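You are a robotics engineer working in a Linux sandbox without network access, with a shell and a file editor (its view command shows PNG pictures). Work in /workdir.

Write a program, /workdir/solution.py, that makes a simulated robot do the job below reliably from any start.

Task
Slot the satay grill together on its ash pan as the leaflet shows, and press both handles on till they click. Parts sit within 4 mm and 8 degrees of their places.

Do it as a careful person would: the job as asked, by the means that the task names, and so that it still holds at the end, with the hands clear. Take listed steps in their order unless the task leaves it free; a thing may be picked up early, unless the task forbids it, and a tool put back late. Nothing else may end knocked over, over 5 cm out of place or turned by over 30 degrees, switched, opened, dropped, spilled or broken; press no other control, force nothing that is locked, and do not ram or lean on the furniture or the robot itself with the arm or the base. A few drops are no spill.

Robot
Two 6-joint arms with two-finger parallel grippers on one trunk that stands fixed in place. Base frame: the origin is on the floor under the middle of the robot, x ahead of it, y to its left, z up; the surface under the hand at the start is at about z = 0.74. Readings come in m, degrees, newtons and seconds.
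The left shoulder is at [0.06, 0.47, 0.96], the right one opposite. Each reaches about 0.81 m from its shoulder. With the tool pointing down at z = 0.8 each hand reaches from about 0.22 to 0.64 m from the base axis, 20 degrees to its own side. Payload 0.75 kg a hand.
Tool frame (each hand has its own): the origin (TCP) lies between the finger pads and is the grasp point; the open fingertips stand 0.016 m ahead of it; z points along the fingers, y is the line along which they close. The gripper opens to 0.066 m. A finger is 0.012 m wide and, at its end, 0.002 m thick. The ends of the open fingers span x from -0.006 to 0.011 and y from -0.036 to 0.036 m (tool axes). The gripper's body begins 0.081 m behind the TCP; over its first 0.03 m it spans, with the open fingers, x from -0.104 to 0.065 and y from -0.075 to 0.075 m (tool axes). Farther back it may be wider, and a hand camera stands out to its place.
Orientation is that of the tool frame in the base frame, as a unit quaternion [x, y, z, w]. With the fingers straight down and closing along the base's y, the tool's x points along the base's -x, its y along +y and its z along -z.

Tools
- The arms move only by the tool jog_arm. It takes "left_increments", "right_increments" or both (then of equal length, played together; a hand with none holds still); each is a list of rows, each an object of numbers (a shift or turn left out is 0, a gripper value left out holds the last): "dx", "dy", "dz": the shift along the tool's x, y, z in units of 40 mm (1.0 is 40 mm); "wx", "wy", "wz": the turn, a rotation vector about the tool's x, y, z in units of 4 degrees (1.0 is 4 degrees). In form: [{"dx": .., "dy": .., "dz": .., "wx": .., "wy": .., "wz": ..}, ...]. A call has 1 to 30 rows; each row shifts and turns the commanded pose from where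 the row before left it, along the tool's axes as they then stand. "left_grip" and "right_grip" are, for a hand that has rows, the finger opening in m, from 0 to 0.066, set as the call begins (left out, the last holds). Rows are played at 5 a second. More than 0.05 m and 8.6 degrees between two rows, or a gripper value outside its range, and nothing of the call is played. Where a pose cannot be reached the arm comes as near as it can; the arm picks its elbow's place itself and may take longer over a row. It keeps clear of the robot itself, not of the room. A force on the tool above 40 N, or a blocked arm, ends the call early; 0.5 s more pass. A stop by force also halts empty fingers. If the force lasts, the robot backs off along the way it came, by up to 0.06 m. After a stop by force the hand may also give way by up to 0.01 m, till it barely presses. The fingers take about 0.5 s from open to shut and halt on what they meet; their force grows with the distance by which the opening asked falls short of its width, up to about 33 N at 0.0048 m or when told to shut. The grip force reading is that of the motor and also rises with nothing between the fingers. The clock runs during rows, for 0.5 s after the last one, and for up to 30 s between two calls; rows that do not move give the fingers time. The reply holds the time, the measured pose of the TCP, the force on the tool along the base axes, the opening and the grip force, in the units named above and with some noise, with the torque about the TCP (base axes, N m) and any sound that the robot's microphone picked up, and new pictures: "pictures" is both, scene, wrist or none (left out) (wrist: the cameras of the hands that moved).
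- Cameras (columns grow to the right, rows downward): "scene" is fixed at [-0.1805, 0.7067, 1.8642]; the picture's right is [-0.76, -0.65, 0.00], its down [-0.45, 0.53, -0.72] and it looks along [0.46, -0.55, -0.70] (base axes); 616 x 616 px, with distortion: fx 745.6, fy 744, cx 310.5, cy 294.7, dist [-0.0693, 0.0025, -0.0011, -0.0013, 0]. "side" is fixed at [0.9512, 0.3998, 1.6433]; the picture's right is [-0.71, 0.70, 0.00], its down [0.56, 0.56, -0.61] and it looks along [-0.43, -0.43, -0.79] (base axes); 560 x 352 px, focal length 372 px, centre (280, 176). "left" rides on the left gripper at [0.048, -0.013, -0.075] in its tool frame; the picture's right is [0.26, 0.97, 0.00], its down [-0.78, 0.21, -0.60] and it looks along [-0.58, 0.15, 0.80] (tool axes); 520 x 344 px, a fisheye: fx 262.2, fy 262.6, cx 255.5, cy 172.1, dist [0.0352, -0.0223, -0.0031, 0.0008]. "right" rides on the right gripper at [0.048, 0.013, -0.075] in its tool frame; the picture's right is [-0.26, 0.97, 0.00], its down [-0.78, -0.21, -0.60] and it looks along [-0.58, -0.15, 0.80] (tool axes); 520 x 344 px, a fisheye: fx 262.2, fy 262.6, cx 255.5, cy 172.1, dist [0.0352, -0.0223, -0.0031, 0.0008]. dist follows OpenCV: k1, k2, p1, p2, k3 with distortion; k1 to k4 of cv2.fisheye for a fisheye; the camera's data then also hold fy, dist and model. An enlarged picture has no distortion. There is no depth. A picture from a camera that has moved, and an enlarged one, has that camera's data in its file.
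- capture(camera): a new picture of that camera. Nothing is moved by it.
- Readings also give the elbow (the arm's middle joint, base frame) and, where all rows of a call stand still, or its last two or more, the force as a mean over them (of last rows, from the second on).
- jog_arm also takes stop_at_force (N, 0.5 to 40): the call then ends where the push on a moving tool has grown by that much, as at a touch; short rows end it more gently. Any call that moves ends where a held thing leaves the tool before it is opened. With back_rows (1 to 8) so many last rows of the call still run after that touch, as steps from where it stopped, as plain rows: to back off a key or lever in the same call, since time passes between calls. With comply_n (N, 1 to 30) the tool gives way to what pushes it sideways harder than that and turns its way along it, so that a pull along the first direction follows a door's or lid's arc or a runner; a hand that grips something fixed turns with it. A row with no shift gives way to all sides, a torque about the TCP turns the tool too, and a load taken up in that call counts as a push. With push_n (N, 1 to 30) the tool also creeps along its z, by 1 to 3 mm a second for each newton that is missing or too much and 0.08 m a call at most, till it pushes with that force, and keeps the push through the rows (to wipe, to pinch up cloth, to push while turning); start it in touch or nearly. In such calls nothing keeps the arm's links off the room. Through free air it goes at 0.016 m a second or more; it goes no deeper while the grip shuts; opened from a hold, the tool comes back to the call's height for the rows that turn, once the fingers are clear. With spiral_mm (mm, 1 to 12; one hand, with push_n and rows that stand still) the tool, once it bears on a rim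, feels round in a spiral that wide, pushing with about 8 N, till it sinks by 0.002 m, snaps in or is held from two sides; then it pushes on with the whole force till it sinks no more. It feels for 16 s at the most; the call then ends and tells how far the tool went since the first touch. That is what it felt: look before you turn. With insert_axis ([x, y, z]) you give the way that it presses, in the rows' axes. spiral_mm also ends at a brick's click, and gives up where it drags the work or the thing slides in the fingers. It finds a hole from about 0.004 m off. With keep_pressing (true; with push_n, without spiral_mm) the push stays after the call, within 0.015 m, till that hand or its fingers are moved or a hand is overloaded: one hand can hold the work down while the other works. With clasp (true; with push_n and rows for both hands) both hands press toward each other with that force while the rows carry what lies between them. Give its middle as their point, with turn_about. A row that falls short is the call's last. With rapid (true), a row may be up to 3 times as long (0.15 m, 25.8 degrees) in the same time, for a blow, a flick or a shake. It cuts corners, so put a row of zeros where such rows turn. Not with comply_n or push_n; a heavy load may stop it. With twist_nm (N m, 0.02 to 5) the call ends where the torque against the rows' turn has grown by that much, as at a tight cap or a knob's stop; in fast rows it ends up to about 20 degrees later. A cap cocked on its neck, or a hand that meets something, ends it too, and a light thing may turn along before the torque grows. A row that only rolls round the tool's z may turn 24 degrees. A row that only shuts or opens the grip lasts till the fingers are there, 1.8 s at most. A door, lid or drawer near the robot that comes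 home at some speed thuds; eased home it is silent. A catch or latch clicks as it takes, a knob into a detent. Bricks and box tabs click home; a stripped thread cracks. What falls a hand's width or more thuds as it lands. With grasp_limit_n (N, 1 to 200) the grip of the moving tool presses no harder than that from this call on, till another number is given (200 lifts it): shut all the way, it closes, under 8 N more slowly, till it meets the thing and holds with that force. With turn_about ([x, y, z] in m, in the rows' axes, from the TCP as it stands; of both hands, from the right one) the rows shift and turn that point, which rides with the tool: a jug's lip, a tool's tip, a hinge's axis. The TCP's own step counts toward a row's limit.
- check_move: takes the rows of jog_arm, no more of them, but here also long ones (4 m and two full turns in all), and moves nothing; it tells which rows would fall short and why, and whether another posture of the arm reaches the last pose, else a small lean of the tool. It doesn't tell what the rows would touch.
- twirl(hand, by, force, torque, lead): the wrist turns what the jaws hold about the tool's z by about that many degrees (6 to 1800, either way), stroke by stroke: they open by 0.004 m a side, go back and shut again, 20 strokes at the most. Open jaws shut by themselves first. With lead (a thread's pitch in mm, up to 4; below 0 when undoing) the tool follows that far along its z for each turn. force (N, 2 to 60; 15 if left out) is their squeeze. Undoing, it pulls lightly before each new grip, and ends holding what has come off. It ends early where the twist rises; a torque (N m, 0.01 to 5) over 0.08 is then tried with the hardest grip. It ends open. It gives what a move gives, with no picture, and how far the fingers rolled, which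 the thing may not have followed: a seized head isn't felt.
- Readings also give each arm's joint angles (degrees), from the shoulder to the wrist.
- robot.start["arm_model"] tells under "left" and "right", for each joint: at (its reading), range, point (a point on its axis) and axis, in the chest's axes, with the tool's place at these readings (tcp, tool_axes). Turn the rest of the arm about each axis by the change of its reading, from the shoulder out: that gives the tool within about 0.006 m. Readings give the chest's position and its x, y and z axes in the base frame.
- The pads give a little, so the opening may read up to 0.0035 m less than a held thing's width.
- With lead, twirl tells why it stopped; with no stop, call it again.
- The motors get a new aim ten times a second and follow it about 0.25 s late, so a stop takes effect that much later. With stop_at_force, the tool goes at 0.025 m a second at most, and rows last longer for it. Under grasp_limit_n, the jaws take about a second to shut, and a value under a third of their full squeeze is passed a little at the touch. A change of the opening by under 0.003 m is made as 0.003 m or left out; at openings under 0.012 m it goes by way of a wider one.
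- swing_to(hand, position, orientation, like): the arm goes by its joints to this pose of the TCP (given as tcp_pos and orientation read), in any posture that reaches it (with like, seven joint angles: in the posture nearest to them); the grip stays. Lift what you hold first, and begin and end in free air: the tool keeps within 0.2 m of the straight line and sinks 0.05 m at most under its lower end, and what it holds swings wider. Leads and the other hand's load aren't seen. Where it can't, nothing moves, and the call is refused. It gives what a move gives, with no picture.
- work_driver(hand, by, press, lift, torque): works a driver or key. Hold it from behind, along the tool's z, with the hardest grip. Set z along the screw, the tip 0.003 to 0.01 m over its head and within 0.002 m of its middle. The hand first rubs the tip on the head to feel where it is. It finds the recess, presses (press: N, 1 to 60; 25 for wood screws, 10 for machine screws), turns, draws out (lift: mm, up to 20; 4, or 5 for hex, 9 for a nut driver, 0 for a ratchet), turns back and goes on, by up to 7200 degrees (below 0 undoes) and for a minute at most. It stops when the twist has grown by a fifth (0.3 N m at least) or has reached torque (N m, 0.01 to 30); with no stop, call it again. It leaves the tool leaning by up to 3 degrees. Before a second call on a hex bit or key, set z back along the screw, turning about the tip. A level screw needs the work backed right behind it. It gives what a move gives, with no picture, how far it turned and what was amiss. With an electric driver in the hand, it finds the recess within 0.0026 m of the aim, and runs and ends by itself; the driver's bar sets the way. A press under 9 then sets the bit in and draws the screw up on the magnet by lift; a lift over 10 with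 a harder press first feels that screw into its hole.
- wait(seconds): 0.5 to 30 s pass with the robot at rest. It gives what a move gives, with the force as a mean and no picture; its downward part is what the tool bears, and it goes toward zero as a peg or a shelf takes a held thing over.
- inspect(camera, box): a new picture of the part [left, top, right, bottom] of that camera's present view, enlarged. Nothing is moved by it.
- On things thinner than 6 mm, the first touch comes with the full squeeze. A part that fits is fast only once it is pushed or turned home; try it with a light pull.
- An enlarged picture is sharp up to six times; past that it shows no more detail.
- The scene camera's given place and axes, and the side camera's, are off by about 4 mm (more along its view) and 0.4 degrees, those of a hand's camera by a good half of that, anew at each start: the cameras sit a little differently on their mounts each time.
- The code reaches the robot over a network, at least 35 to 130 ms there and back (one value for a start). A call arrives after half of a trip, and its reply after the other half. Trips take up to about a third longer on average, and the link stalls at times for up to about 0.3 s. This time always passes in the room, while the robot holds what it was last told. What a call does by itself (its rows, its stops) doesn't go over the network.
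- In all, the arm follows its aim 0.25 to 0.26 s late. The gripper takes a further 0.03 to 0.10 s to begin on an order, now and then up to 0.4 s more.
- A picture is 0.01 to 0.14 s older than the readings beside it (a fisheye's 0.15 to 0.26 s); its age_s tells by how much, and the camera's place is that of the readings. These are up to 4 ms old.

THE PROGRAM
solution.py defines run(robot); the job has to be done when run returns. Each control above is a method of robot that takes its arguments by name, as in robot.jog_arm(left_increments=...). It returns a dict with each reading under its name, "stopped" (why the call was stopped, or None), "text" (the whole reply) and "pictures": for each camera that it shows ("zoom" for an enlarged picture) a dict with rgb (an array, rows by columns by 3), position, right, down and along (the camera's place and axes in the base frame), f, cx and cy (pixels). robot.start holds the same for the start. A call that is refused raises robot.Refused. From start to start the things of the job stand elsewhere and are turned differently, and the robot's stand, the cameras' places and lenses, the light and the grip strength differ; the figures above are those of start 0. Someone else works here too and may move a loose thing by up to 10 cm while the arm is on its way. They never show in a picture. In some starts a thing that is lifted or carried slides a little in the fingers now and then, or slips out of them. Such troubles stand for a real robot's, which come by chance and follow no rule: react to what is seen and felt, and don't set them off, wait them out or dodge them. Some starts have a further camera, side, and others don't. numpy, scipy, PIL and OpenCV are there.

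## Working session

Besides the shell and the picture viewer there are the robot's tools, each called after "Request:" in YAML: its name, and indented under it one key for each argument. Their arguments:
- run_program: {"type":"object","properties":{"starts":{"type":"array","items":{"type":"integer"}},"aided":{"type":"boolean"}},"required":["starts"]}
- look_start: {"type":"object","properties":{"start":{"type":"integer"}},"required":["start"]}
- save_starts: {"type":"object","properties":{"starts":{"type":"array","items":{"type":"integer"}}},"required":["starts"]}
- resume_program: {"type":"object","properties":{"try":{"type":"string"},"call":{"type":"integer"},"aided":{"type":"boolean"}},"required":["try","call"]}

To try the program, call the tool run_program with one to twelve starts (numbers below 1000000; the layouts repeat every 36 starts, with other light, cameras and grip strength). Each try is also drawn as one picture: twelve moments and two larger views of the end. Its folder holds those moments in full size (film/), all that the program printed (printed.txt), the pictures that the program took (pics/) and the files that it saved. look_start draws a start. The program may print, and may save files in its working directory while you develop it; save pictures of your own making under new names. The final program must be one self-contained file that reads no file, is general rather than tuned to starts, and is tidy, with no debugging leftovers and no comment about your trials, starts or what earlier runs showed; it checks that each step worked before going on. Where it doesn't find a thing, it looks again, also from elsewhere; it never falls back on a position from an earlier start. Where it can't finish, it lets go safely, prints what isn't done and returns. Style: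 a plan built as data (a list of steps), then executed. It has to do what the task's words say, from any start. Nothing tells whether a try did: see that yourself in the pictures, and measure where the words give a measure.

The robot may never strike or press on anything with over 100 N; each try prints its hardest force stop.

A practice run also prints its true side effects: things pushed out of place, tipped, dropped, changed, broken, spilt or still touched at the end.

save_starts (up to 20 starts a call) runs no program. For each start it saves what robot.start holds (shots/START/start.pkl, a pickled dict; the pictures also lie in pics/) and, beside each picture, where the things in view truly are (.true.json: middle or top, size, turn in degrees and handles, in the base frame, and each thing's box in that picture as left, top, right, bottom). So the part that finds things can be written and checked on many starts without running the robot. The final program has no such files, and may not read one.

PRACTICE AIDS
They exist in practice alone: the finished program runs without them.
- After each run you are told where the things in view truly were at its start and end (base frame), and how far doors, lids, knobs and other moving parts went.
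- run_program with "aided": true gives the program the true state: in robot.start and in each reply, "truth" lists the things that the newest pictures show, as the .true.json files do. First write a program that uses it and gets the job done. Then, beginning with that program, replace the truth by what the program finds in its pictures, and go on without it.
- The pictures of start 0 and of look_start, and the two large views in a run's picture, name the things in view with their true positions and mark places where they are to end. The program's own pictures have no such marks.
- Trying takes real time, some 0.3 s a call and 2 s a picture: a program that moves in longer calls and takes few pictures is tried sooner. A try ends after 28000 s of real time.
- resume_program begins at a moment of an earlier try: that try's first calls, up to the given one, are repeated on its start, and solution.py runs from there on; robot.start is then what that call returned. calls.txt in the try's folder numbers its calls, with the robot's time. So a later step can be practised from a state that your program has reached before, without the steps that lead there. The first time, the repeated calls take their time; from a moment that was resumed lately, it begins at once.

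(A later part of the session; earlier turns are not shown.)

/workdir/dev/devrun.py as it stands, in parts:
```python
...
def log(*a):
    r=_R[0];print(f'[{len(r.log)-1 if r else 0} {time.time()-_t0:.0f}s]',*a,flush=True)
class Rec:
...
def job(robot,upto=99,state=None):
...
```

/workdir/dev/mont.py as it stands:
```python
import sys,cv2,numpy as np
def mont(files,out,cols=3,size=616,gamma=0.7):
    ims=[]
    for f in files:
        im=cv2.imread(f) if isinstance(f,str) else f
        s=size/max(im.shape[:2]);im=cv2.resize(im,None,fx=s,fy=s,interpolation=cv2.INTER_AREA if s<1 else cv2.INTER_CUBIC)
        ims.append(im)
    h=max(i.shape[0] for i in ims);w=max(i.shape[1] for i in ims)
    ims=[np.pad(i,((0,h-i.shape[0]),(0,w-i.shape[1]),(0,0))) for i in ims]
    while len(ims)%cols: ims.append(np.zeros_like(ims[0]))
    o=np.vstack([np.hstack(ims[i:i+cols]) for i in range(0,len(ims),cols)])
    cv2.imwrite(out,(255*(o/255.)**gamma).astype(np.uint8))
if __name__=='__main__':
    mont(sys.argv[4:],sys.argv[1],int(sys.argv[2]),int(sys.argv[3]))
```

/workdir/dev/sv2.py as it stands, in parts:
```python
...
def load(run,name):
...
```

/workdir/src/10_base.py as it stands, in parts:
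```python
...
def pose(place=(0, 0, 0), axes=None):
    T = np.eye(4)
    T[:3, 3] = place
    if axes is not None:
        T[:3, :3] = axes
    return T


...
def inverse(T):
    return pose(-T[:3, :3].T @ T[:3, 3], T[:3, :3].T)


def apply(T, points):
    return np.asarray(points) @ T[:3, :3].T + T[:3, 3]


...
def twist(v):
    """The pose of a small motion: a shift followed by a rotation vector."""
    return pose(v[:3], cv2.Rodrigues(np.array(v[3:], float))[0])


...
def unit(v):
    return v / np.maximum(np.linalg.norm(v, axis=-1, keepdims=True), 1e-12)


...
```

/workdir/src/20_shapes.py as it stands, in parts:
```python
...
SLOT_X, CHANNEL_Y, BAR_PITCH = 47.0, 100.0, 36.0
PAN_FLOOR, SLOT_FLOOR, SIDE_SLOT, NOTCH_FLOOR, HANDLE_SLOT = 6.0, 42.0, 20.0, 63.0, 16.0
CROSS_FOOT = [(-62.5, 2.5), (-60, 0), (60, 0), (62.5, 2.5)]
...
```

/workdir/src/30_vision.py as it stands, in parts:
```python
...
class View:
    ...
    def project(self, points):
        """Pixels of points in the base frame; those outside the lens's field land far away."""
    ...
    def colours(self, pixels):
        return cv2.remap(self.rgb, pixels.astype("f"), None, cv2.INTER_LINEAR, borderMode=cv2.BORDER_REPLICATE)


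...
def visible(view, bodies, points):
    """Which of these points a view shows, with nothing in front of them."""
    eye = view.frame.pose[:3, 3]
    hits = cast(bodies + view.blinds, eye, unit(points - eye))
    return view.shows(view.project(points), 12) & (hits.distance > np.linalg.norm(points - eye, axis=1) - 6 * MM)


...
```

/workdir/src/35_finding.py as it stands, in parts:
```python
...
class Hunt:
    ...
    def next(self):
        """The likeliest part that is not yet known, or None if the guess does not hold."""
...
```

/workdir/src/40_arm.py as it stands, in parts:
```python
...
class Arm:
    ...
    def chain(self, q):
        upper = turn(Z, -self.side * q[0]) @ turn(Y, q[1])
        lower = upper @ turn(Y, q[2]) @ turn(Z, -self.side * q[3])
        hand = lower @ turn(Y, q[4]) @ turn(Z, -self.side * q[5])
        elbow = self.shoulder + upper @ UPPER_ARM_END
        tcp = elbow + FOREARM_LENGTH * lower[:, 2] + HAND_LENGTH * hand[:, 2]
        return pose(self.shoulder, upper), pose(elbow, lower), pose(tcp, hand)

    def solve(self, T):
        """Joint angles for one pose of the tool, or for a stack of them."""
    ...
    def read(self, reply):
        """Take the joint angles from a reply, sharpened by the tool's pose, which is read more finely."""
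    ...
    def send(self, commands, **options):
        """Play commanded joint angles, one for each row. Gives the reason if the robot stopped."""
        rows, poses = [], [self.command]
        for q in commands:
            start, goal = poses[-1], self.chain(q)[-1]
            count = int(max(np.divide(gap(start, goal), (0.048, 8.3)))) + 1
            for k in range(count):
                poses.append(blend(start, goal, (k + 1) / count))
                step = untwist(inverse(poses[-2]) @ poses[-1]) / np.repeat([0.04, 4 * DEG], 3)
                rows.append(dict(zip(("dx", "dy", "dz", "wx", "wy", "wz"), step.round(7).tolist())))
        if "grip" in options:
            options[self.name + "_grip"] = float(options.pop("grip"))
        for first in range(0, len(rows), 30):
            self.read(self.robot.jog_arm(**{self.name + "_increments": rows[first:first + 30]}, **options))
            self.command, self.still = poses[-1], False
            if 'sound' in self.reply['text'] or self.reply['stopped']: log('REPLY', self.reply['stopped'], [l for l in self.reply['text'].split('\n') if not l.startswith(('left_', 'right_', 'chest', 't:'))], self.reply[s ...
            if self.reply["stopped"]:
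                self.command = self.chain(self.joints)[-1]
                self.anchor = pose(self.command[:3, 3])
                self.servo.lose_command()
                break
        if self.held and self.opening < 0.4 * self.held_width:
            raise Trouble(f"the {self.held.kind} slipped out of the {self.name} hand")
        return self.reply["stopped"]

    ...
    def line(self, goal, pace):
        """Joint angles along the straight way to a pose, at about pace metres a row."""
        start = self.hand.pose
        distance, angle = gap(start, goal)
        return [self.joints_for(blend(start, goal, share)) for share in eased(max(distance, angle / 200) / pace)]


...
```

```bash
cd /workdir; grep -av '^$' runs/008_start7/printed.txt | sed -n '/^\[372/,$p' | grep -av 'travel\|glide' | sed 's/\[(.*trim.*//' | cut -c1-130 | head -44; echo ......; grep -a 'PLACED\|TROUBLE\|REPLY\|LOST' runs/008_start0/printed.txt | cut -c1-330
```

```text
[372 646s] grasp left side plate 2.8 [-0.05  0.76 -0.32 -0.2  -0.    0.03]
[373 651s] way hand_to_hand 3.5 r#0 c0.2 lean40 at(-18,57) w3/25 s522 n1 | r#0 c0.7 lean40 at(-18,57) w3/25 s535 n2
[382 677s]   see side plate 100 0.92 [ 1.55 -0.11 -2.31  0.12 -2.98  0.2 ] 
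[386 687s] grasp right side plate 2.4 [ 0.93 -0.33  0.09 -0.01  0.14 -0.07]
[388 692s] way directly 0.6 r#0 c0.6 lean40 at(-19,56) w3/25 s534 n1
[390 700s] aim left 2.487107178583065 6 [-0.14  0.12  0.1 ]
[397 711s]   see side plate 131 0.92 [ 0.19  0.15  1.03  0.13  0.12 -0.06] 
[406 722s]   see side plate 131 0.92 [-0.14  0.03  0.05  0.06  0.06  0.02] 
[411 731s]   down 48 [ 0.65  0.89 51.63] [-0.16 -0.17 -0.08] [3.0, 1.6, 2.0]
[412 735s]   down 38 [ 0.12  0.8  41.19] [-0.14 -0.22  0.05] [3.8, 1.0, 0.8]
[413 737s]   down 28 [ 0.1  0.6 31. ] [-0.14 -0.14  0.03] [3.3, 1.0, 1.5]
[414 740s]   down 18 [ 0.05  0.76 20.02] [-0.09 -0.06  0.27] [2.6, 1.5, 1.3]
[415 743s]   down 8 [-0.17  0.75 10.33] [ 0.06 -0.1   0.15] [-0.6, 0.2, 1.8]
[416 748s]   down -2 [-0.1   0.57  0.19] [ 0.03 -0.04  0.24] [1.2, 0.4, 2.5]
[423 757s]   see side plate 122 0.92 [ 0.76 -0.23 -6.36  0.05  0.06  0.13] 
[423 757s] PLACED far side plate 6.5 mm 0.1 deg [47.34  1.01 21.63]
[423 758s] way directly 1.0 r#4 c0.5 lean30 at(-18,57) w3/25 s550 n2 | r#0 c0.5 lean30 at(-18,57) w3/25 s550 n9
[428 763s]   see side plate 95 0.92 [-0.13  0.06 -0.04  0.08  0.06  0.  ] 
[432 769s] grasp right side plate 2.8 [ 0.23  0.89  0.63 -0.05 -0.01 -0.07]
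[433 776s] way directly 0.4 r#0 c0.4 lean30 at(-19,57) w3/25 s550 n1
[434 778s] aim left 2.0097363485582918 2 [-0.14  0.12  0.1 ]
[441 785s]   see side plate 132 0.92 [-0.22  0.08 -0.15  0.05  0.02 -0.06] 
[448 794s]   see side plate 127 0.91 [ 0.04 -0.   -0.19 -0.02 -0.01  0.  ] 
[450 799s]   down 48 [ 0.04  0.9  48.75] [-0.03 -0.22 -0.05] [3.1, 1.6, 1.7]
[451 802s]   down 38 [-0.39  0.66 39.68] [ 0.12 -0.18 -0.  ] [3.3, 2.2, 0.8]
[452 805s]   down 28 [-0.27  0.41 29.67] [-0.01 -0.14  0.03] [4.1, 1.6, 1.4]
[453 808s]   down 18 [-0.48  0.55 18.81] [ 0.1  -0.08  0.09] [-0.8, -0.1, 1.6]
[454 812s]   down 8 [-0.22  0.68  9.7 ] [ 0.02 -0.13  0.22] [1.2, 1.2, 1.7]
[455 816s]   down -2 [-0.43  0.51 -0.15] [-0.   -0.17  0.18] [3.4, 2.2, 1.5]
[462 825s]   see side plate 120 0.91 [-0.13  0.23 -6.37  0.04  0.1  -0.03] 
[462 826s] PLACED far side plate 6.5 mm 0.2 deg [45.92 -0.45 21.62]
[462 826s] way directly 1.0 r#4 c0.5 lean30 at(-18,57) w3/25 s548 n3 | r#0 c0.5 lean30 at(-18,57) w3/25 s549 n9
[467 831s]   see side plate 99 0.92 [-0.14  0.08  0.07  0.05  0.08 -0.  ] 
[471 837s] grasp right side plate 2.8 [ 1.09  0.   -0.91 -0.13  0.12 -0.06]
[472 844s] way directly 0.4 r#0 c0.4 lean30 at(-18,56) w3/25 s549 n1
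[473 846s] aim left 1.9762012955462323 2 [-0.14  0.12  0.1 ]
[480 852s]   see side plate 131 0.91 [-0.21  0.09 -0.02  0.05 -0.15 -0.06] 
[487 860s]   see side plate 118 0.9 [-0.1   0.02 -0.22  0.01 -0.   -0.04] 
[488 863s]   down 48 [-0.14  0.82 49.28] [-0.15 -0.31 -0.16] [2.8, 1.1, 2.0]
[489 866s]   down 38 [-0.24  0.7  38.69] [-0.23 -0.31  0.13] [3.4, 1.6, 2.1]
[490 869s]   down 28 [-0.05  0.78 29.8 ] [-0.19 -0.29  0.16] [2.2, 1.7, 2.1]
[491 873s]   down 18 [-0.4   0.52 19.19] [-0.13 -0.25  0.13] [4.1, 1.6, 1.3]
[492 877s]   down 8 [-0.06  1.8  10.04] [-0.05 -0.5  -0.06] [3.5, 2.3, 1.8]
[493 881s]   down -2 [0.19 2.94 3.09] [-0.14 -0.66  0.03] [0.3, 1.5, 3.8]
......
[174 302s] TROUBLE the right end plate does not go in
[201 340s] PLACED right end plate 4.5 mm 5.4 deg [  0.15 -99.55   5.73]
[235 390s] PLACED right end plate 0.4 mm 0.1 deg [  0.01 -99.87   5.62]
[339 559s] TROUBLE the left end plate does not go in
[412 662s] TROUBLE the left end plate does not go in
[439 705s] PLACED left end plate 0.5 mm 0.0 deg [-0.24 99.83  5.62]
[499 819s] PLACED dividing plate 0.6 mm 0.1 deg [0.15 0.53 5.75]
[520 862s] TROUBLE the side plate has moved
[530 890s] TROUBLE the side plate has moved
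[575 1005s] PLACED far side plate 6.3 mm 0.1 deg [46.4  -0.35 21.71]
[588 1032s] REPLY stopped in row 11 (right hand): the force on the tool passed its limit at 40 N (the readings are from after the stop); the commanded pose is now the measured one ["right joints allow a turn about the tool's z of: [240.0, -100.0]", 'stops so far: 1, the hardest at 40 N', 'stopped in row 11 (right hand): the forc
[589 1038s] REPLY stopped in row 5 (right hand): the force on the tool passed its limit at 40 N (the readings are from after the stop); the commanded pose is now the measured one ["right joints allow a turn about the tool's z of: [240.0, -100.0]", 'stops so far: 2, the hardest at 40 N', 'stopped in row 5 (right hand): the force 
[590 1042s] REPLY stopped in row 4 (right hand): the force on the tool passed its limit at 40 N (the readings are from after the stop); the commanded pose is now the measured one ["right joints allow a turn about the tool's z of: [240.0, -100.0]", 'stops so far: 3, the hardest at 40 N', 'stopped in row 4 (right hand): the force 
[591 1047s] REPLY stopped in row 3 (right hand): the force on the tool passed its limit at 40 N (the readings are from after the stop); the commanded pose is now the measured one ["right joints allow a turn about the tool's z of: [240.0, -100.0]", 'stops so far: 4, the hardest at 40 N', 'stopped in row 3 (right hand): the force 
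[592 1051s] REPLY stopped in row 5 (right hand): the force on the tool passed its limit at 40 N (the readings are from after the stop); the commanded pose is now the measured one ["right joints allow a turn about the tool's z of: [240.0, -100.0]", 'stops so far: 5, the hardest at 40 N', 'stopped in row 5 (right hand): the force 
[592 1051s] TROUBLE the right arm is held up
[599 1068s] TROUBLE the side plate has slid in the fingers
```

View /workdir/runs/008_start7/o0118_end_plate.jpg

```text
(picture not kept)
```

```bash
cd /workdir
cat >> dev/devrun.py <<'EOF'
class Replay:
    """feeds the logged replies of a run, from call n on"""
    Refused=KeyError
    def __init__(s,run,n=0):
        s.L=pickle.load(open(f'/workdir/runs/{run}/log.pkl','rb'));s.n=n;s.run=run
        F={c:iter(sorted(glob.glob(f'/workdir/runs/{run}/pics/*_{c}.png'),key=lambda f:-int(os.path.basename(f).split('_')[0]))) for c in('left','right','scene','side','zoom')}
        for nm,k,d in s.L[::-1]:
            for c,p in d['pictures'].items():
                if 'file' not in p: p['file']=next(F[c],None)
        s.start=s.get(n)
    def get(s,n):
        d=dict(s.L[n][2]);d['pictures']={c:dict(p,rgb=cv2.imread(p['file'])[:,:,::-1].copy()) for c,p in d['pictures'].items() if p['file']};return d
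    def __getattr__(s,nm):
        if nm.startswith('__'): raise AttributeError(nm)
        def g(**k):
            s.n+=1
            if s.n>=len(s.L) or s.L[s.n][0]!=nm: raise SystemExit(f'replay ends at {s.n}')
            return s.get(s.n)
        return g
EOF
cat > dev/r1.py <<'EOF'
import sys;sys.path.insert(0,'/workdir/dev')
import lib
from lib import *
lib.snap=lib.dump=lambda *a:None;lib.log=lambda *a:None
D=[];of=Arm.follow
def follow(self,path,free=True,**o):
    b=self.joints;ways=np.zeros(6)
    for q,last in zip(path,[b,*path]): ways=np.clip(ways+(q-last)/(0.05,0.04,0.1,0.15,0.15,0.2),-1,1)
    r=of(self,path,free,**o)
    if self.name=='left': print(len(self.robot.log)-1,len(path),int(free),'want',path[-1]-b,'err',self.joints-path[-1],'fr',self.servo.state[6:9],'d',self.servo.state[12:15],'%.1f'%(gap(self.chain(self.joints)[-1],self.chain(path[-1])[-1])[0]/MM))
    if len(self.robot.log)>260: raise SystemExit
    return r
Arm.follow=follow
job(Rec(Replay('008_start7',144)),state='/workdir/runs/008_start7/state_144.pkl')
EOF
python3 dev/r1.py 2>&1 | tr -s ' ' | cut -c1-170; ls runs/005_start5/pics/*zoom.png | head -30 | xargs -n1 basename | paste -sd' '
```

```text
146 35 1 want [ 3.04 -7.1 0.93 -61.03 32.4 -172.14] err [-0.01 0.16 0.16 -0.16 -0.15 -0.07] fr [0.14 0.89 0.36] d [-0.04 -0.01 0.02] 2.3
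151 1 1 want [-0.04 0.29 0.18 0.4 -0.86 -0.25] err [ 0.02 0.03 -0.06 -0.01 -0.06 -0.05] fr [0.14 0.89 0.36] d [-0.04 -0.01 0.03] 0.4
152 5 0 want [-0.03 1.96 2.01 0.05 -3.79 -0.82] err [-0.01 0.04 -0.32 0. 0.08 0.04] fr [0.14 0.89 0.36] d [-0.04 -0.01 0.03] 1.7
153 3 0 want [ 0.01 0.43 0.66 0.01 -0.87 -0.22] err [-0.01 0.09 -0.32 -0. 0. 0.03] fr [0.14 0.89 0.36] d [-0.04 -0.01 0.03] 1.6
154 1 0 want [ 0.01 -0.09 0.32 0. -0. -0.03] err [-0. 0.05 -0.13 -0.01 0.01 0.03] fr [0.14 0.89 0.36] d [-0.04 -0.01 0.03] 0.5
156 5 0 want [ 0.01 -2.19 -1.98 -0.05 4.07 0.92] err [-0.03 1.14 -0.72 0.13 0.58 0.29] fr [0.14 0.89 0.36] d [-0.04 -0.01 0.03] 6.0
158 35 1 want [ 12.62 6.98 -14.81 -29.74 -19.73 198.8 ] err [-0.07 0.04 -0.67 0.25 -0.02 0.15] fr [0.14 0.88 0.35] d [-0.04 0.09 0.1 ] 4.2
166 2 1 want [-0.09 -0.03 1.79 -0.21 -1.55 -0.08] err [-0.07 0.01 0.13 0.13 0.07 -0.06] fr [0.14 0.88 0.34] d [-0.03 0.1 0.09] 1.4
167 1 1 want [ 0.07 -0.01 -0.13 -0.13 -0.07 0.06] err [-0.05 0.04 -0.85 0.09 0.6 -0.05] fr [0.14 0.87 0.34] d [-0.03 0.1 0.1 ] 4.4
168 1 1 want [ 0.05 -0.04 0.85 -0.09 -0.6 0.05] err [-0.04 0.04 -0.85 0.09 0.6 -0.05] fr [0.14 0.87 0.34] d [-0.03 0.09 0.1 ] 4.4
169 1 1 want [ 0.04 -0.04 0.85 -0.09 -0.6 0.05] err [-0.04 0.01 -0.78 0.09 0.58 -0.04] fr [0.14 0.87 0.35] d [-0.03 0.09 0.1 ] 4.3
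175 1 1 want [ 0.02 0.02 0.51 -0.12 -0.35 0.06] err [-0.01 -0.02 -0.3 0.02 0.26 -0.07] fr [0.14 0.86 0.35] d [-0.03 0.09 0.1 ] 1.9
176 1 1 want [ 0.01 0.02 0.3 -0.02 -0.26 0.07] err [-0.01 -0.02 -0.22 0.02 0.22 -0.06] fr [0.14 0.86 0.35] d [-0.03 0.09 0.1 ] 1.4
177 1 1 want [ 0.01 0.02 0.22 -0.02 -0.22 0.06] err [-0.01 0.02 -0.21 0.01 0.24 -0.02] fr [0.14 0.86 0.35] d [-0.03 0.08 0.09] 0.9
183 4 0 want [-0.01 0.36 0.78 -0.25 -1.25 0.32] err [-0.04 0.14 -0.29 0.15 0.33 -0.13] fr [0.14 0.86 0.35] d [-0.03 0.08 0.09] 0.2
184 4 0 want [ 0.04 0.25 0.85 -0.27 -1.23 0.43] err [-0.02 0.27 -0.44 0.09 0.36 0.1 ] fr [0.14 0.86 0.35] d [-0.03 0.08 0.09] 0.6
185 4 0 want [ 0.02 0.15 0.95 -0.21 -1.24 0.2 ] err [ 0.11 0.13 -0.48 -0.2 0.4 -0.01] fr [0.14 0.86 0.35] d [-0.03 0.08 0.09] 1.6
187 7 0 want [ 0. -2.2 -4.54 0.74 6.45 -2.09] err [-0.01 0.89 0.05 0.21 0.16 -0.17] fr [0.14 0.86 0.35] d [-0.03 0.08 0.09] 10.1
193 2 1 want [ -1.99 -6.86 12.55 2.3 -11.12 0.81] err [-0.09 0.84 -0.05 0.45 -0.07 -0.2 ] fr [0.13 0.99 0.35] d [-0.03 -0.32 0.08] 8.7
198 1 1 want [ 0.21 -0.36 0.46 -0.89 -0.7 0.57] err [-0.04 0.36 -0.45 0.09 0.3 0.04] fr [0.14 1.01 0.35] d [-0.02 -0.38 0.1 ] 1.5
199 5 0 want [ 0.2 1.87 1.8 -0.66 -3.74 1.17] err [ 0. -0.07 -0.32 -0.12 0.2 -0.14] fr [0.14 1.01 0.35] d [-0.02 -0.38 0.1 ] 2.9
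200 4 0 want [ 0.03 0.6 0.53 -0.01 -0.9 0.39] err [-0.03 -0.17 -0.5 0.04 0.42 -0.07] fr [0.14 1.01 0.35] d [-0.02 -0.38 0.1 ] 4.6
201 2 0 want [ 0.03 0.17 0.5 -0.04 -0.42 0.07] err [ 0. -0.12 -0.5 0.02 0.42 -0.1 ] fr [0.14 1.01 0.35] d [-0.02 -0.38 0.1 ] 4.1
203 5 0 want [ 0.01 -1.88 -2.4 0.62 4.16 -1.23] err [ 0. 0.56 0.2 -0.09 0.06 0.13] fr [0.14 1.01 0.35] d [-0.02 -0.38 0.1 ] 7.2
204 2 1 want [ 1.62 4.83 -9.78 -2.8 8.51 -0.16] err [-0.09 -0.17 0.11 0.26 -0. -0.15] fr [0.14 1.01 0.35] d [-0.01 -0.33 0.1 ] 1.0
210 2 1 want [-0.16 0.88 0.26 0.44 -0.97 -0.19] err [ 0.05 0. 0.16 -0.2 -0.09 -0.1 ] fr [0.14 1.01 0.35] d [-0.01 -0.35 0.1 ] 0.8
216 1 1 want [-0.03 -0.06 -0.15 0.15 -0.01 0.01] err [-0.01 0.05 -0.03 0.12 0.04 -0.13] fr [0.14 1.01 0.35] d [-0.01 -0.35 0.1 ] 0.6
217 4 0 want [ 0.01 0.28 0.69 -0.22 -0.99 0.43] err [-0. -0.28 0.28 -0.06 -0.36 -0.05] fr [0.14 1.01 0.35] d [-0.01 -0.35 0.1 ] 1.7
218 5 0 want [ 0. 0.64 0.33 -0.04 -0.57 0.35] err [-0.03 -0.43 0.3 -0.16 -0.23 0.06] fr [0.14 1.01 0.35] d [-0.01 -0.35 0.1 ] 3.1
219 5 0 want [ 0.02 0.82 0.26 0.05 -0.67 0.23] err [ 0.13 -0.82 -0.15 -0.15 0.25 -0.07] fr [0.14 1.01 0.35] d [-0.01 -0.35 0.1 ] 9.6
220 2 0 want [-0.13 -0.26 -1.68 0.48 2.54 -0.81] err [-0.14 0.25 -0.15 0.24 0.33 -0.6 ] fr [0.14 1.01 0.35] d [-0.01 -0.35 0.1 ] 2.7
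226 1 1 want [ 0. -0.17 -0.01 0.33 -0.22 0.18] err [ 0.02 0.13 0.08 -0.13 -0.01 -0.17] fr [0.14 1.02 0.35] d [-0.01 -0.37 0.1 ] 1.8
227 1 1 want [-0.02 -0.13 -0.08 0.13 0.01 0.17] err [ 0.01 0.09 -0. 0.07 -0.01 0.11] fr [0.14 1.03 0.35] d [-0.01 -0.37 0.1 ] 1.0
228 3 0 want [-0.01 0.24 0.67 -0.17 -0.94 0.18] err [-0.01 0.13 -0.29 -0.03 0.35 -0.01] fr [0.14 1.03 0.35] d [-0.01 -0.37 0.1 ] 0.4
229 4 0 want [ 0.01 0.23 0.9 -0.07 -1.28 0.3 ] err [ 0.05 -0.09 -0.4 -0.22 0.42 0.1 ] fr [0.14 1.03 0.35] d [-0.01 -0.37 0.1 ] 3.3
230 5 0 want [-0.05 0.47 0.97 0.11 -1.33 0.18] err [ 0.38 -0.47 -0.3 -0.14 0.64 -0.06] fr [0.14 1.03 0.35] d [-0.01 -0.37 0.1 ] 7.2
231 3 0 want [-0.38 -0.6 -1.54 0.45 2.16 -0.8 ] err [-0.07 0.26 0.68 0.46 -0.41 -0.38] fr [0.14 1.03 0.35] d [-0.01 -0.37 0.1 ] 7.2
237 2 1 want [-0.65 2.1 -5.57 2.22 4.77 -1.74] err [-0.08 0.02 -0.39 0.09 0.55 -0.38] fr [0.14 1.04 0.35] d [-0. -0.29 0.09] 1.9
238 1 1 want [ 0.08 -0.02 0.39 -0.09 -0.55 0.38] err [-0.09 0.18 0.27 -0. -0.27 -0.07] fr [0.14 1.04 0.35] d [ 0.01 -0.29 0.09] 3.5
239 1 1 want [ 0.09 -0.18 -0.27 0. 0.27 0.07] err [ 0.01 0.11 -0.51 0.01 0.64 -0.07] fr [0.14 1.02 0.35] d [ 0.01 -0.26 0.09] 1.5
240 1 1 want [-0.01 -0.11 0.51 -0.01 -0.64 0.07] err [ 0.01 0.1 0.1 -0.01 -0.14 -0.05] fr [0.14 1.03 0.34] d [ 0.01 -0.28 0.09] 1.5
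246 1 1 want [-0.02 -0.22 -0.18 0.04 0.11 0.05] err [ 0.04 0.22 -0.07 0.04 -0.08 -0.17] fr [0.14 1.04 0.35] d [ 0.01 -0.31 0.08] 2.0
247 1 1 want [-0.04 -0.22 0.07 -0.04 0.08 0.17] err [ 0.01 0.12 0.29 -0.02 -0.12 0.17] fr [0.14 1.04 0.35] d [ 0. -0.31 0.09] 3.0
248 1 1 want [-0.01 -0.12 -0.29 0.02 0.12 -0.17] err [ 0.02 0.1 0.26 -0.02 -0.05 0.16] fr [0.14 1.05 0.35] d [ 0. -0.36 0.07] 2.7
249 1 1 want [-0.02 -0.1 -0.26 0.02 0.05 -0.16] err [ 0.02 0.07 0.07 -0.02 -0.06 0.15] fr [0.14 1.06 0.36] d [ 0. -0.37 0.07] 1.1
255 4 0 want [-0.02 0.08 1.01 0.11 -1.12 0.14] err [ 0.02 -0.08 0.49 -0.05 -0.56 0.15] fr [0.14 1.06 0.36] d [ 0. -0.37 0.07] 1.7
256 3 0 want [-0.03 0.38 0.21 -0.03 -0.42 0.09] err [ 0.02 -0.25 0.58 -0.09 -0.4 0.12] fr [0.14 1.06 0.36] d [ 0. -0.37 0.07] 0.8
257 4 0 want [-0.02 0.58 0.06 0.01 -0.56 0.11] err [-0.08 -0.27 0.2 0.15 -0.28 -0.09] fr [0.14 1.06 0.36] d [ 0. -0.37 0.07] 1.9
259 7 0 want [-0.02 -1.56 -4.71 0.41 6.11 -1.47] err [ 0. -0.09 0.32 0.3 -0.11 -0.15] fr [0.14 1.06 0.36] d [ 0. -0.37 0.07] 1.7
265 2 1 want [ -0.66 -8.24 16.68 -1.49 -14.33 3.64] err [-0.03 -0.14 0.15 0.02 -0.05 0.08] fr [0.14 1.06 0.36] d [ 0.01 -0.32 0.05] 0.7
001_zoom.png 002_zoom.png 003_zoom.png 004_zoom.png 005_zoom.png 006_zoom.png 007_zoom.png 008_zoom.png 009_zoom.png 010_zoom.png 011_zoom.png 012_zoom.png 013_zoom.png 014_zoom.png 018_zoom.png 022_zoom.png 032_zoom.png 038_zoom.png 045_zoom.png 049_zoom.png
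```

```bash
cd /workdir; cat > dev/sv5.py <<'EOF'
import sys;sys.path.insert(0,'/workdir/dev')
from lib import *
from scipy.optimize import least_squares
class F: pass
for run in sys.argv[1:]:
  L=pickle.load(open(f'/workdir/runs/{run}/log.pkl','rb'));f=F();f.start=L[0][2]
  txt=open(f'/workdir/runs/{run}/printed.txt').read();import re
  G=[(int(a),k) for a,k in re.findall(r'\[(\d+) \d+s\] grasp \w+ ([a-z ]+) \d',txt)]
  for name in HANDS:
    a=Arm(f,name);C=a.command.copy();A=a.anchor;D=[]
    for n,(nm,k,d) in enumerate(L):
        if nm!='jog_arm' or name+'_increments' not in k: continue
        if d['stopped']: break
        Cs=[C]
        for r in k[name+'_increments']: Cs.append(Cs[-1]@twist(np.array(list(r.values()))*np.repeat([.04,4*DEG],3)))
        C=Cs[-1];q0=a.joints;a.read(d);q=a.joints
        if len(Cs)<3 or len(Cs)>30: continue
        qs=a.solve(np.array(Cs));last=qs[-1]-qs[max(len(qs)-5,0)]
        ok=(np.abs(q-q0)>0.25)&(np.sign(last)==np.sign(q-q0))&(np.abs(last)>.15)
        w=WEIGHTS[[k for m,k in G if m<=n][-1]] if 0.001<a.opening<0.004 else 0
        u,l,h=a.chain(q);wr=apply(h,-HAND_LENGTH*Z);ax=[Z,u[:3,1],u[:3,1],-a.side*l[:3,2],l[:3,1],-a.side*h[:3,2]];pv=np.array([a.shoulder]*2+[l[:3,3]]+[wr]*3)
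        tq=lambda p:np.cross(ax,p-pv)[:,2]
        D.append((C,q,np.sign(last),ok,tq(l[:3,3])*[0,1,0,0,0,0],tq(wr)*[0,1,1,0,0,0],tq(apply(h,-0.11*Z)),tq(apply(h,0.03*Z))*w))
    C,q,s,ok,t1,t2,t3,t4=map(np.array,zip(*D));g=6*t1+5*t2+8*t3+t4
    def res(x,rich):
        lead=a.solve(A@twist(x[:6])@inverse(A)@C)-q;p=x[6:].reshape(-1,6)
        m=s*(p[0]+rich*p[3]*np.abs(g))+p[1]*(g-t4)+p[2]*t4
        return lead-m
    for rich in(0,1):
        r=least_squares(lambda x:np.r_[res(x,rich)[ok],0.03*x[6:]],np.zeros(30),loss='cauchy',f_scale=.15);e=res(r.x,rich)
        print(run,name,len(D),rich,'mad',np.array([1.48*np.median(np.abs(e[ok[:,j],j])) for j in range(6)]),*(r.x[6:].reshape(-1,6).round(3).tolist() if rich else []))
EOF
python3 dev/sv5.py 008_start7 008_start0; ls runs/008_start7/o04[0-3]*; python3 dev/mont.py v/a.jpg 3 520 runs/005_start5/pics/00[1-6]_zoom.png
```

```text
008_start7 left 117 0 mad [0.08 0.22 0.24 0.18 0.25 0.22]
008_start7 left 117 1 mad [0.08 0.09 0.24 0.18 0.25 0.23] [0.149, 0.471, 0.532, 0.079, 0.14, 0.133] [0.0, 0.201, 0.054, 1.039, 0.427, 0.0] [0.0, 0.336, 0.179, 0.193, -0.519, 0.0] [0.0, 0.089, -0.058, 0.022, 0.176, 0.0]
008_start7 right 221 0 mad [0.08 0.2  0.25 0.18 0.21 0.2 ]
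008_start7 right 221 1 mad [0.08 0.14 0.25 0.18 0.22 0.2 ] [0.171, 0.7, 0.297, 0.086, 0.367, 0.112] [0.0, 0.207, -0.013, 0.264, 0.403, 0.0] [0.0, 0.269, 0.148, 0.671, 1.076, 0.0] [0.0, 0.068, 0.05, 0.122, -0.327, 0.0]
008_start0 left 140 0 mad [0.1  0.24 0.31 0.13 0.25 0.2 ]
008_start0 left 140 1 mad [0.1  0.11 0.3  0.13 0.25 0.19] [0.128, 0.612, 0.087, 0.007, 0.184, 0.152] [0.0, 0.185, 0.09, 1.113, 0.431, -0.0] [0.0, 0.29, 0.217, 0.462, 0.661, 0.0] [-0.0, 0.082, 0.043, 0.079, 0.08, 0.0]
008_start0 right 131 0 mad [0.16 0.19 0.24 0.16 0.24 0.28]
008_start0 right 131 1 mad [0.16 0.13 0.16 0.15 0.26 0.28] [0.131, 0.292, 1.384, 0.112, 0.127, 0.229] [-0.0, 0.207, 0.048, 0.874, 0.481, 0.0] [-0.0, 0.267, -0.13, 0.94, 0.71, -0.0] [0.0, 0.11, -0.27, -0.055, -0.063, 0.0]
runs/008_start7/o0406_side_plate.jpg
runs/008_start7/o0423_side_plate.jpg
runs/008_start7/o0428_side_plate.jpg
```

View /workdir/runs/008_start7/o0406_side_plate.jpg

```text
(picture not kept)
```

```bash
cd /workdir; cat > dev/r2.py <<'EOF'
import sys;sys.path.insert(0,'/workdir/dev')
import lib
from lib import *
lib.dump=lambda *a:None;lib.log=lambda *a:None
best={}
def snap(name,views,bodies,wanted=None):
    for b in bodies:
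        if b.kind and 'plate' in b.kind:
            T=b.pose
            for v in views:
                e=apply(inverse(T),v.frame.pose[:3,3])
                for x in ((-.1,0,.1) if b.kind=='side plate' else (-.047,.047)):
                    zs=np.linspace(0.002,.04,8)+(0 if b.kind=='side plate' else .025);d=e-(x,0,zs.mean());sg=np.sign(d[1])
                    vis=visible(v,bodies,apply(T,[(x+dx,sg*.0015,z) for z in zs for dx in(-.006,.006)])).mean()
                    if vis>.95: best.setdefault((b.kind,x==0),[]).append((abs(unit(d)[1])**2*min(v.focal[0]/np.linalg.norm(d),3000),v,T,x,sg))
lib.snap=snap
for n,m in((84,100),(330,363),(388,425)):
    r=Replay('008_start7',n);r.L=r.L[:m]
    try: job(Rec(r),state=f'/workdir/runs/008_start7/state_{n}.pkl')
    except SystemExit: pass
ims=[]
for k,l in best.items():
    for s,v,T,x,sg in sorted(l,key=lambda t:-t[0])[:5:2]:
        g=np.stack(np.meshgrid(x+np.arange(-80,80)*1e-4,sg*.0015,np.arange(800,-20,-1)*1e-4,indexing='ij'),-1)[:,0].swapaxes(0,1)
        im=v.colours(v.project(apply(T,g)))[:,:,::-1].astype(np.uint8).copy()
        for z in range(0,80,2):
            cv2.line(im,(0,800-10*z),(40 if z%10==0 else 20,800-10*z),(0,255,255))
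            if z%10==0: cv2.putText(im,str(z),(0,798-10*z),0,.5,(0,255,255))
        ims.append(im);print(k,s)
mont(ims,'v/a.jpg',len(ims),820,.7)
EOF
python3 dev/r2.py
```

```text
('end plate', False) 1283.899455803745
('end plate', False) 1279.319329383012
('end plate', False) 1132.5600719862641
('dividing plate', False) 1655.740458132892
('dividing plate', False) 1467.8181965041047
('dividing plate', False) 465.6391903117899
('side plate', False) 1152.541726726331
('side plate', False) 463.14040822502596
('side plate', False) 443.80263351591094
('side plate', True) 615.649073179605
('side plate', True) 113.30547625926357
```

View /workdir/v/a.jpg

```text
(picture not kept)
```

```bash
cd /workdir; sed -i 's/6.0, 42.0, 20.0, 63.0, 16.0/6.0, 42.0, 26.0, 63.0, 16.0/' src/20_shapes.py; grep -av '^$' runs/008_start0/printed.txt | sed -n '/STEP far side/,$p' | grep -av 'glide\|REPLY\|down' | sed 's/\[(.*trim.*//' | cut -c1-150 | head -44
```

```text
[499 819s] STEP far side plate t 519.0
[499 819s] way hand_to_hand 9.1 l#4 c1.0 lean40 at(36,55) w3/25 s512 n5 | r#185 c0.4 lean40 at(-36,55) w3/25 s489 n1 | r#0 c5.2 lean40 at(-36,55) w3/2
[500 822s] travel left 12 err [ 0.02  0.04 -0.03  0.13 -0.07 -0.22] 
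[504 825s]   see side plate 96 0.85 [ 0.06  0.08 -0.25 -0.02  0.08  0.02] 
[509 832s] grasp left side plate 2.8 [-1.12  1.05 -1.69 -0.01 -0.03 -0.2 ]
[510 836s] way hand_to_hand 8.1 r#0 c0.4 lean40 at(-36,55) w3/25 s489 n1 | r#0 c5.2 lean40 at(-36,55) w3/25 s582 n33
[512 846s] travel left 16 err [ 0.15 -0.06  0.27 -0.09 -0.16  0.13] 
[514 856s] travel right 12 err [ 0.23  0.5  -0.1  -0.82  0.07  0.66] 
[520 861s]   see side plate 87 0.94 [-0.46  0.08 -0.29  0.23 -0.24 -0.02] 
[520 862s] TROUBLE the side plate has moved
[520 862s] way hand_to_hand 8.1 r#0 c0.3 lean40 at(-36,55) w3/25 s490 n1 | r#0 c5.3 lean40 at(-36,55) w3/25 s582 n33
[522 872s] travel left 11 err [-0.16 -0.15  0.46  0.01  0.05 -0.2 ] 
[524 884s] travel right 11 err [-0.12  0.03  0.17 -0.18 -0.08 -0.12] 
[530 889s]   see side plate 89 0.91 [ 3.53  0.04 -3.7   0.02 -4.89  0.05] 
[530 890s] TROUBLE the side plate has moved
[530 890s] way hand_to_hand 7.9 r#0 c0.1 lean40 at(-36,55) w3/25 s472 n1 | r#0 c5.3 lean40 at(-36,55) w3/25 s582 n29
[531 895s] travel left 11 err [ 0.01  0.01  0.33 -0.01 -0.05 -0.04] 
[532 898s] travel right 8 err [ 0.08 -0.    0.27 -0.26 -0.09  0.08] 
[538 904s]   see side plate 139 0.87 [ 0.33 -0.05 -0.05 -0.15 -0.13  0.02] 
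[542 914s] grasp right side plate 2.5999999999999996 [ 1.67 -0.45  1.44  0.   -0.12  0.11]
[544 919s] way directly 5.4 r#0 c5.4 lean40 at(-36,57) w3/25 s583 n2
[546 930s] travel right 12 err [-0.06 -0.57 -0.28  0.27 -0.27 -0.13] 
[546 931s] aim left 2.6535441228936403 8 [-0.19  0.    0.1 ]
[547 939s] travel left 26 err [ 0.13  0.13 -0.04  0.39  0.13  0.48] 
[553 947s]   see side plate 184 0.97 [-0.59 -0.03  0.91  0.24  0.26 -0.18] 
[562 962s]   see side plate 183 0.95 [-0.35 -0.42 -0.5  -0.2   0.34 -0.14] 
[575 1004s]   see side plate 144 0.94 [-0.41  0.51 -6.29 -0.05 -0.01  0.01] 
[575 1005s] PLACED far side plate 6.3 mm 0.1 deg [46.4  -0.35 21.71]
[575 1005s] way directly 8.9 r#4 c4.5 lean40 at(-36,55) w3/25 s580 n8 | r#0 c4.4 lean40 at(-36,55) w3/25 s581 n42
[576 1007s] travel right 1 err [ 0.02 -0.41  1.26  0.02 -0.6  -0.4 ] 
[580 1012s]   see side plate 112 0.94 [-0.02  0.1  -0.    0.06 -0.01 -0.  ] 
[587 1023s] grasp right side plate 2.5999999999999996 [ 0.15 -0.14  0.2   0.11  0.04  0.02]
[588 1033s] way directly 4.1 r#0 c4.1 lean40 at(-36,55) w3/25 s581 n1
[589 1038s] travel right 3 err [-0.33  3.96 -1.03 -0.2   0.33  0.03] stopped in row 5 (right hand): the force on the tool passed its limit at 40 N (th
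[590 1042s] travel right 2 err [-0.35  3.87 -0.72 -0.1   0.04 -0.17] stopped in row 4 (right hand): the force on the tool passed its limit at 40 N (th
[591 1047s] travel right 2 err [-0.35  3.77  0.65 -0.09 -0.4  -1.06] stopped in row 3 (right hand): the force on the tool passed its limit at 40 N (th
[592 1051s] travel right 3 err [-0.2   3.57 -0.83  0.02  0.32  0.36] stopped in row 5 (right hand): the force on the tool passed its limit at 40 N (th
[592 1051s] TROUBLE the right arm is held up
[593 1058s] way directly 4.1 r#0 c4.1 lean40 at(-36,55) w3/25 s581 n1
[594 1060s] travel right 2 err [-0.19 -0.25 -1.58 -0.06  1.05  0.69] 
[594 1060s] aim left 1.7642711906384356 1 [-0.19  0.    0.1 ]
[599 1068s]   see side plate 175 0.95 [ 5.12  0.19  3.36  0.27 -6.32  0.01] 
[599 1068s] TROUBLE the side plate has slid in the fingers
Traceback (most recent call last):
```

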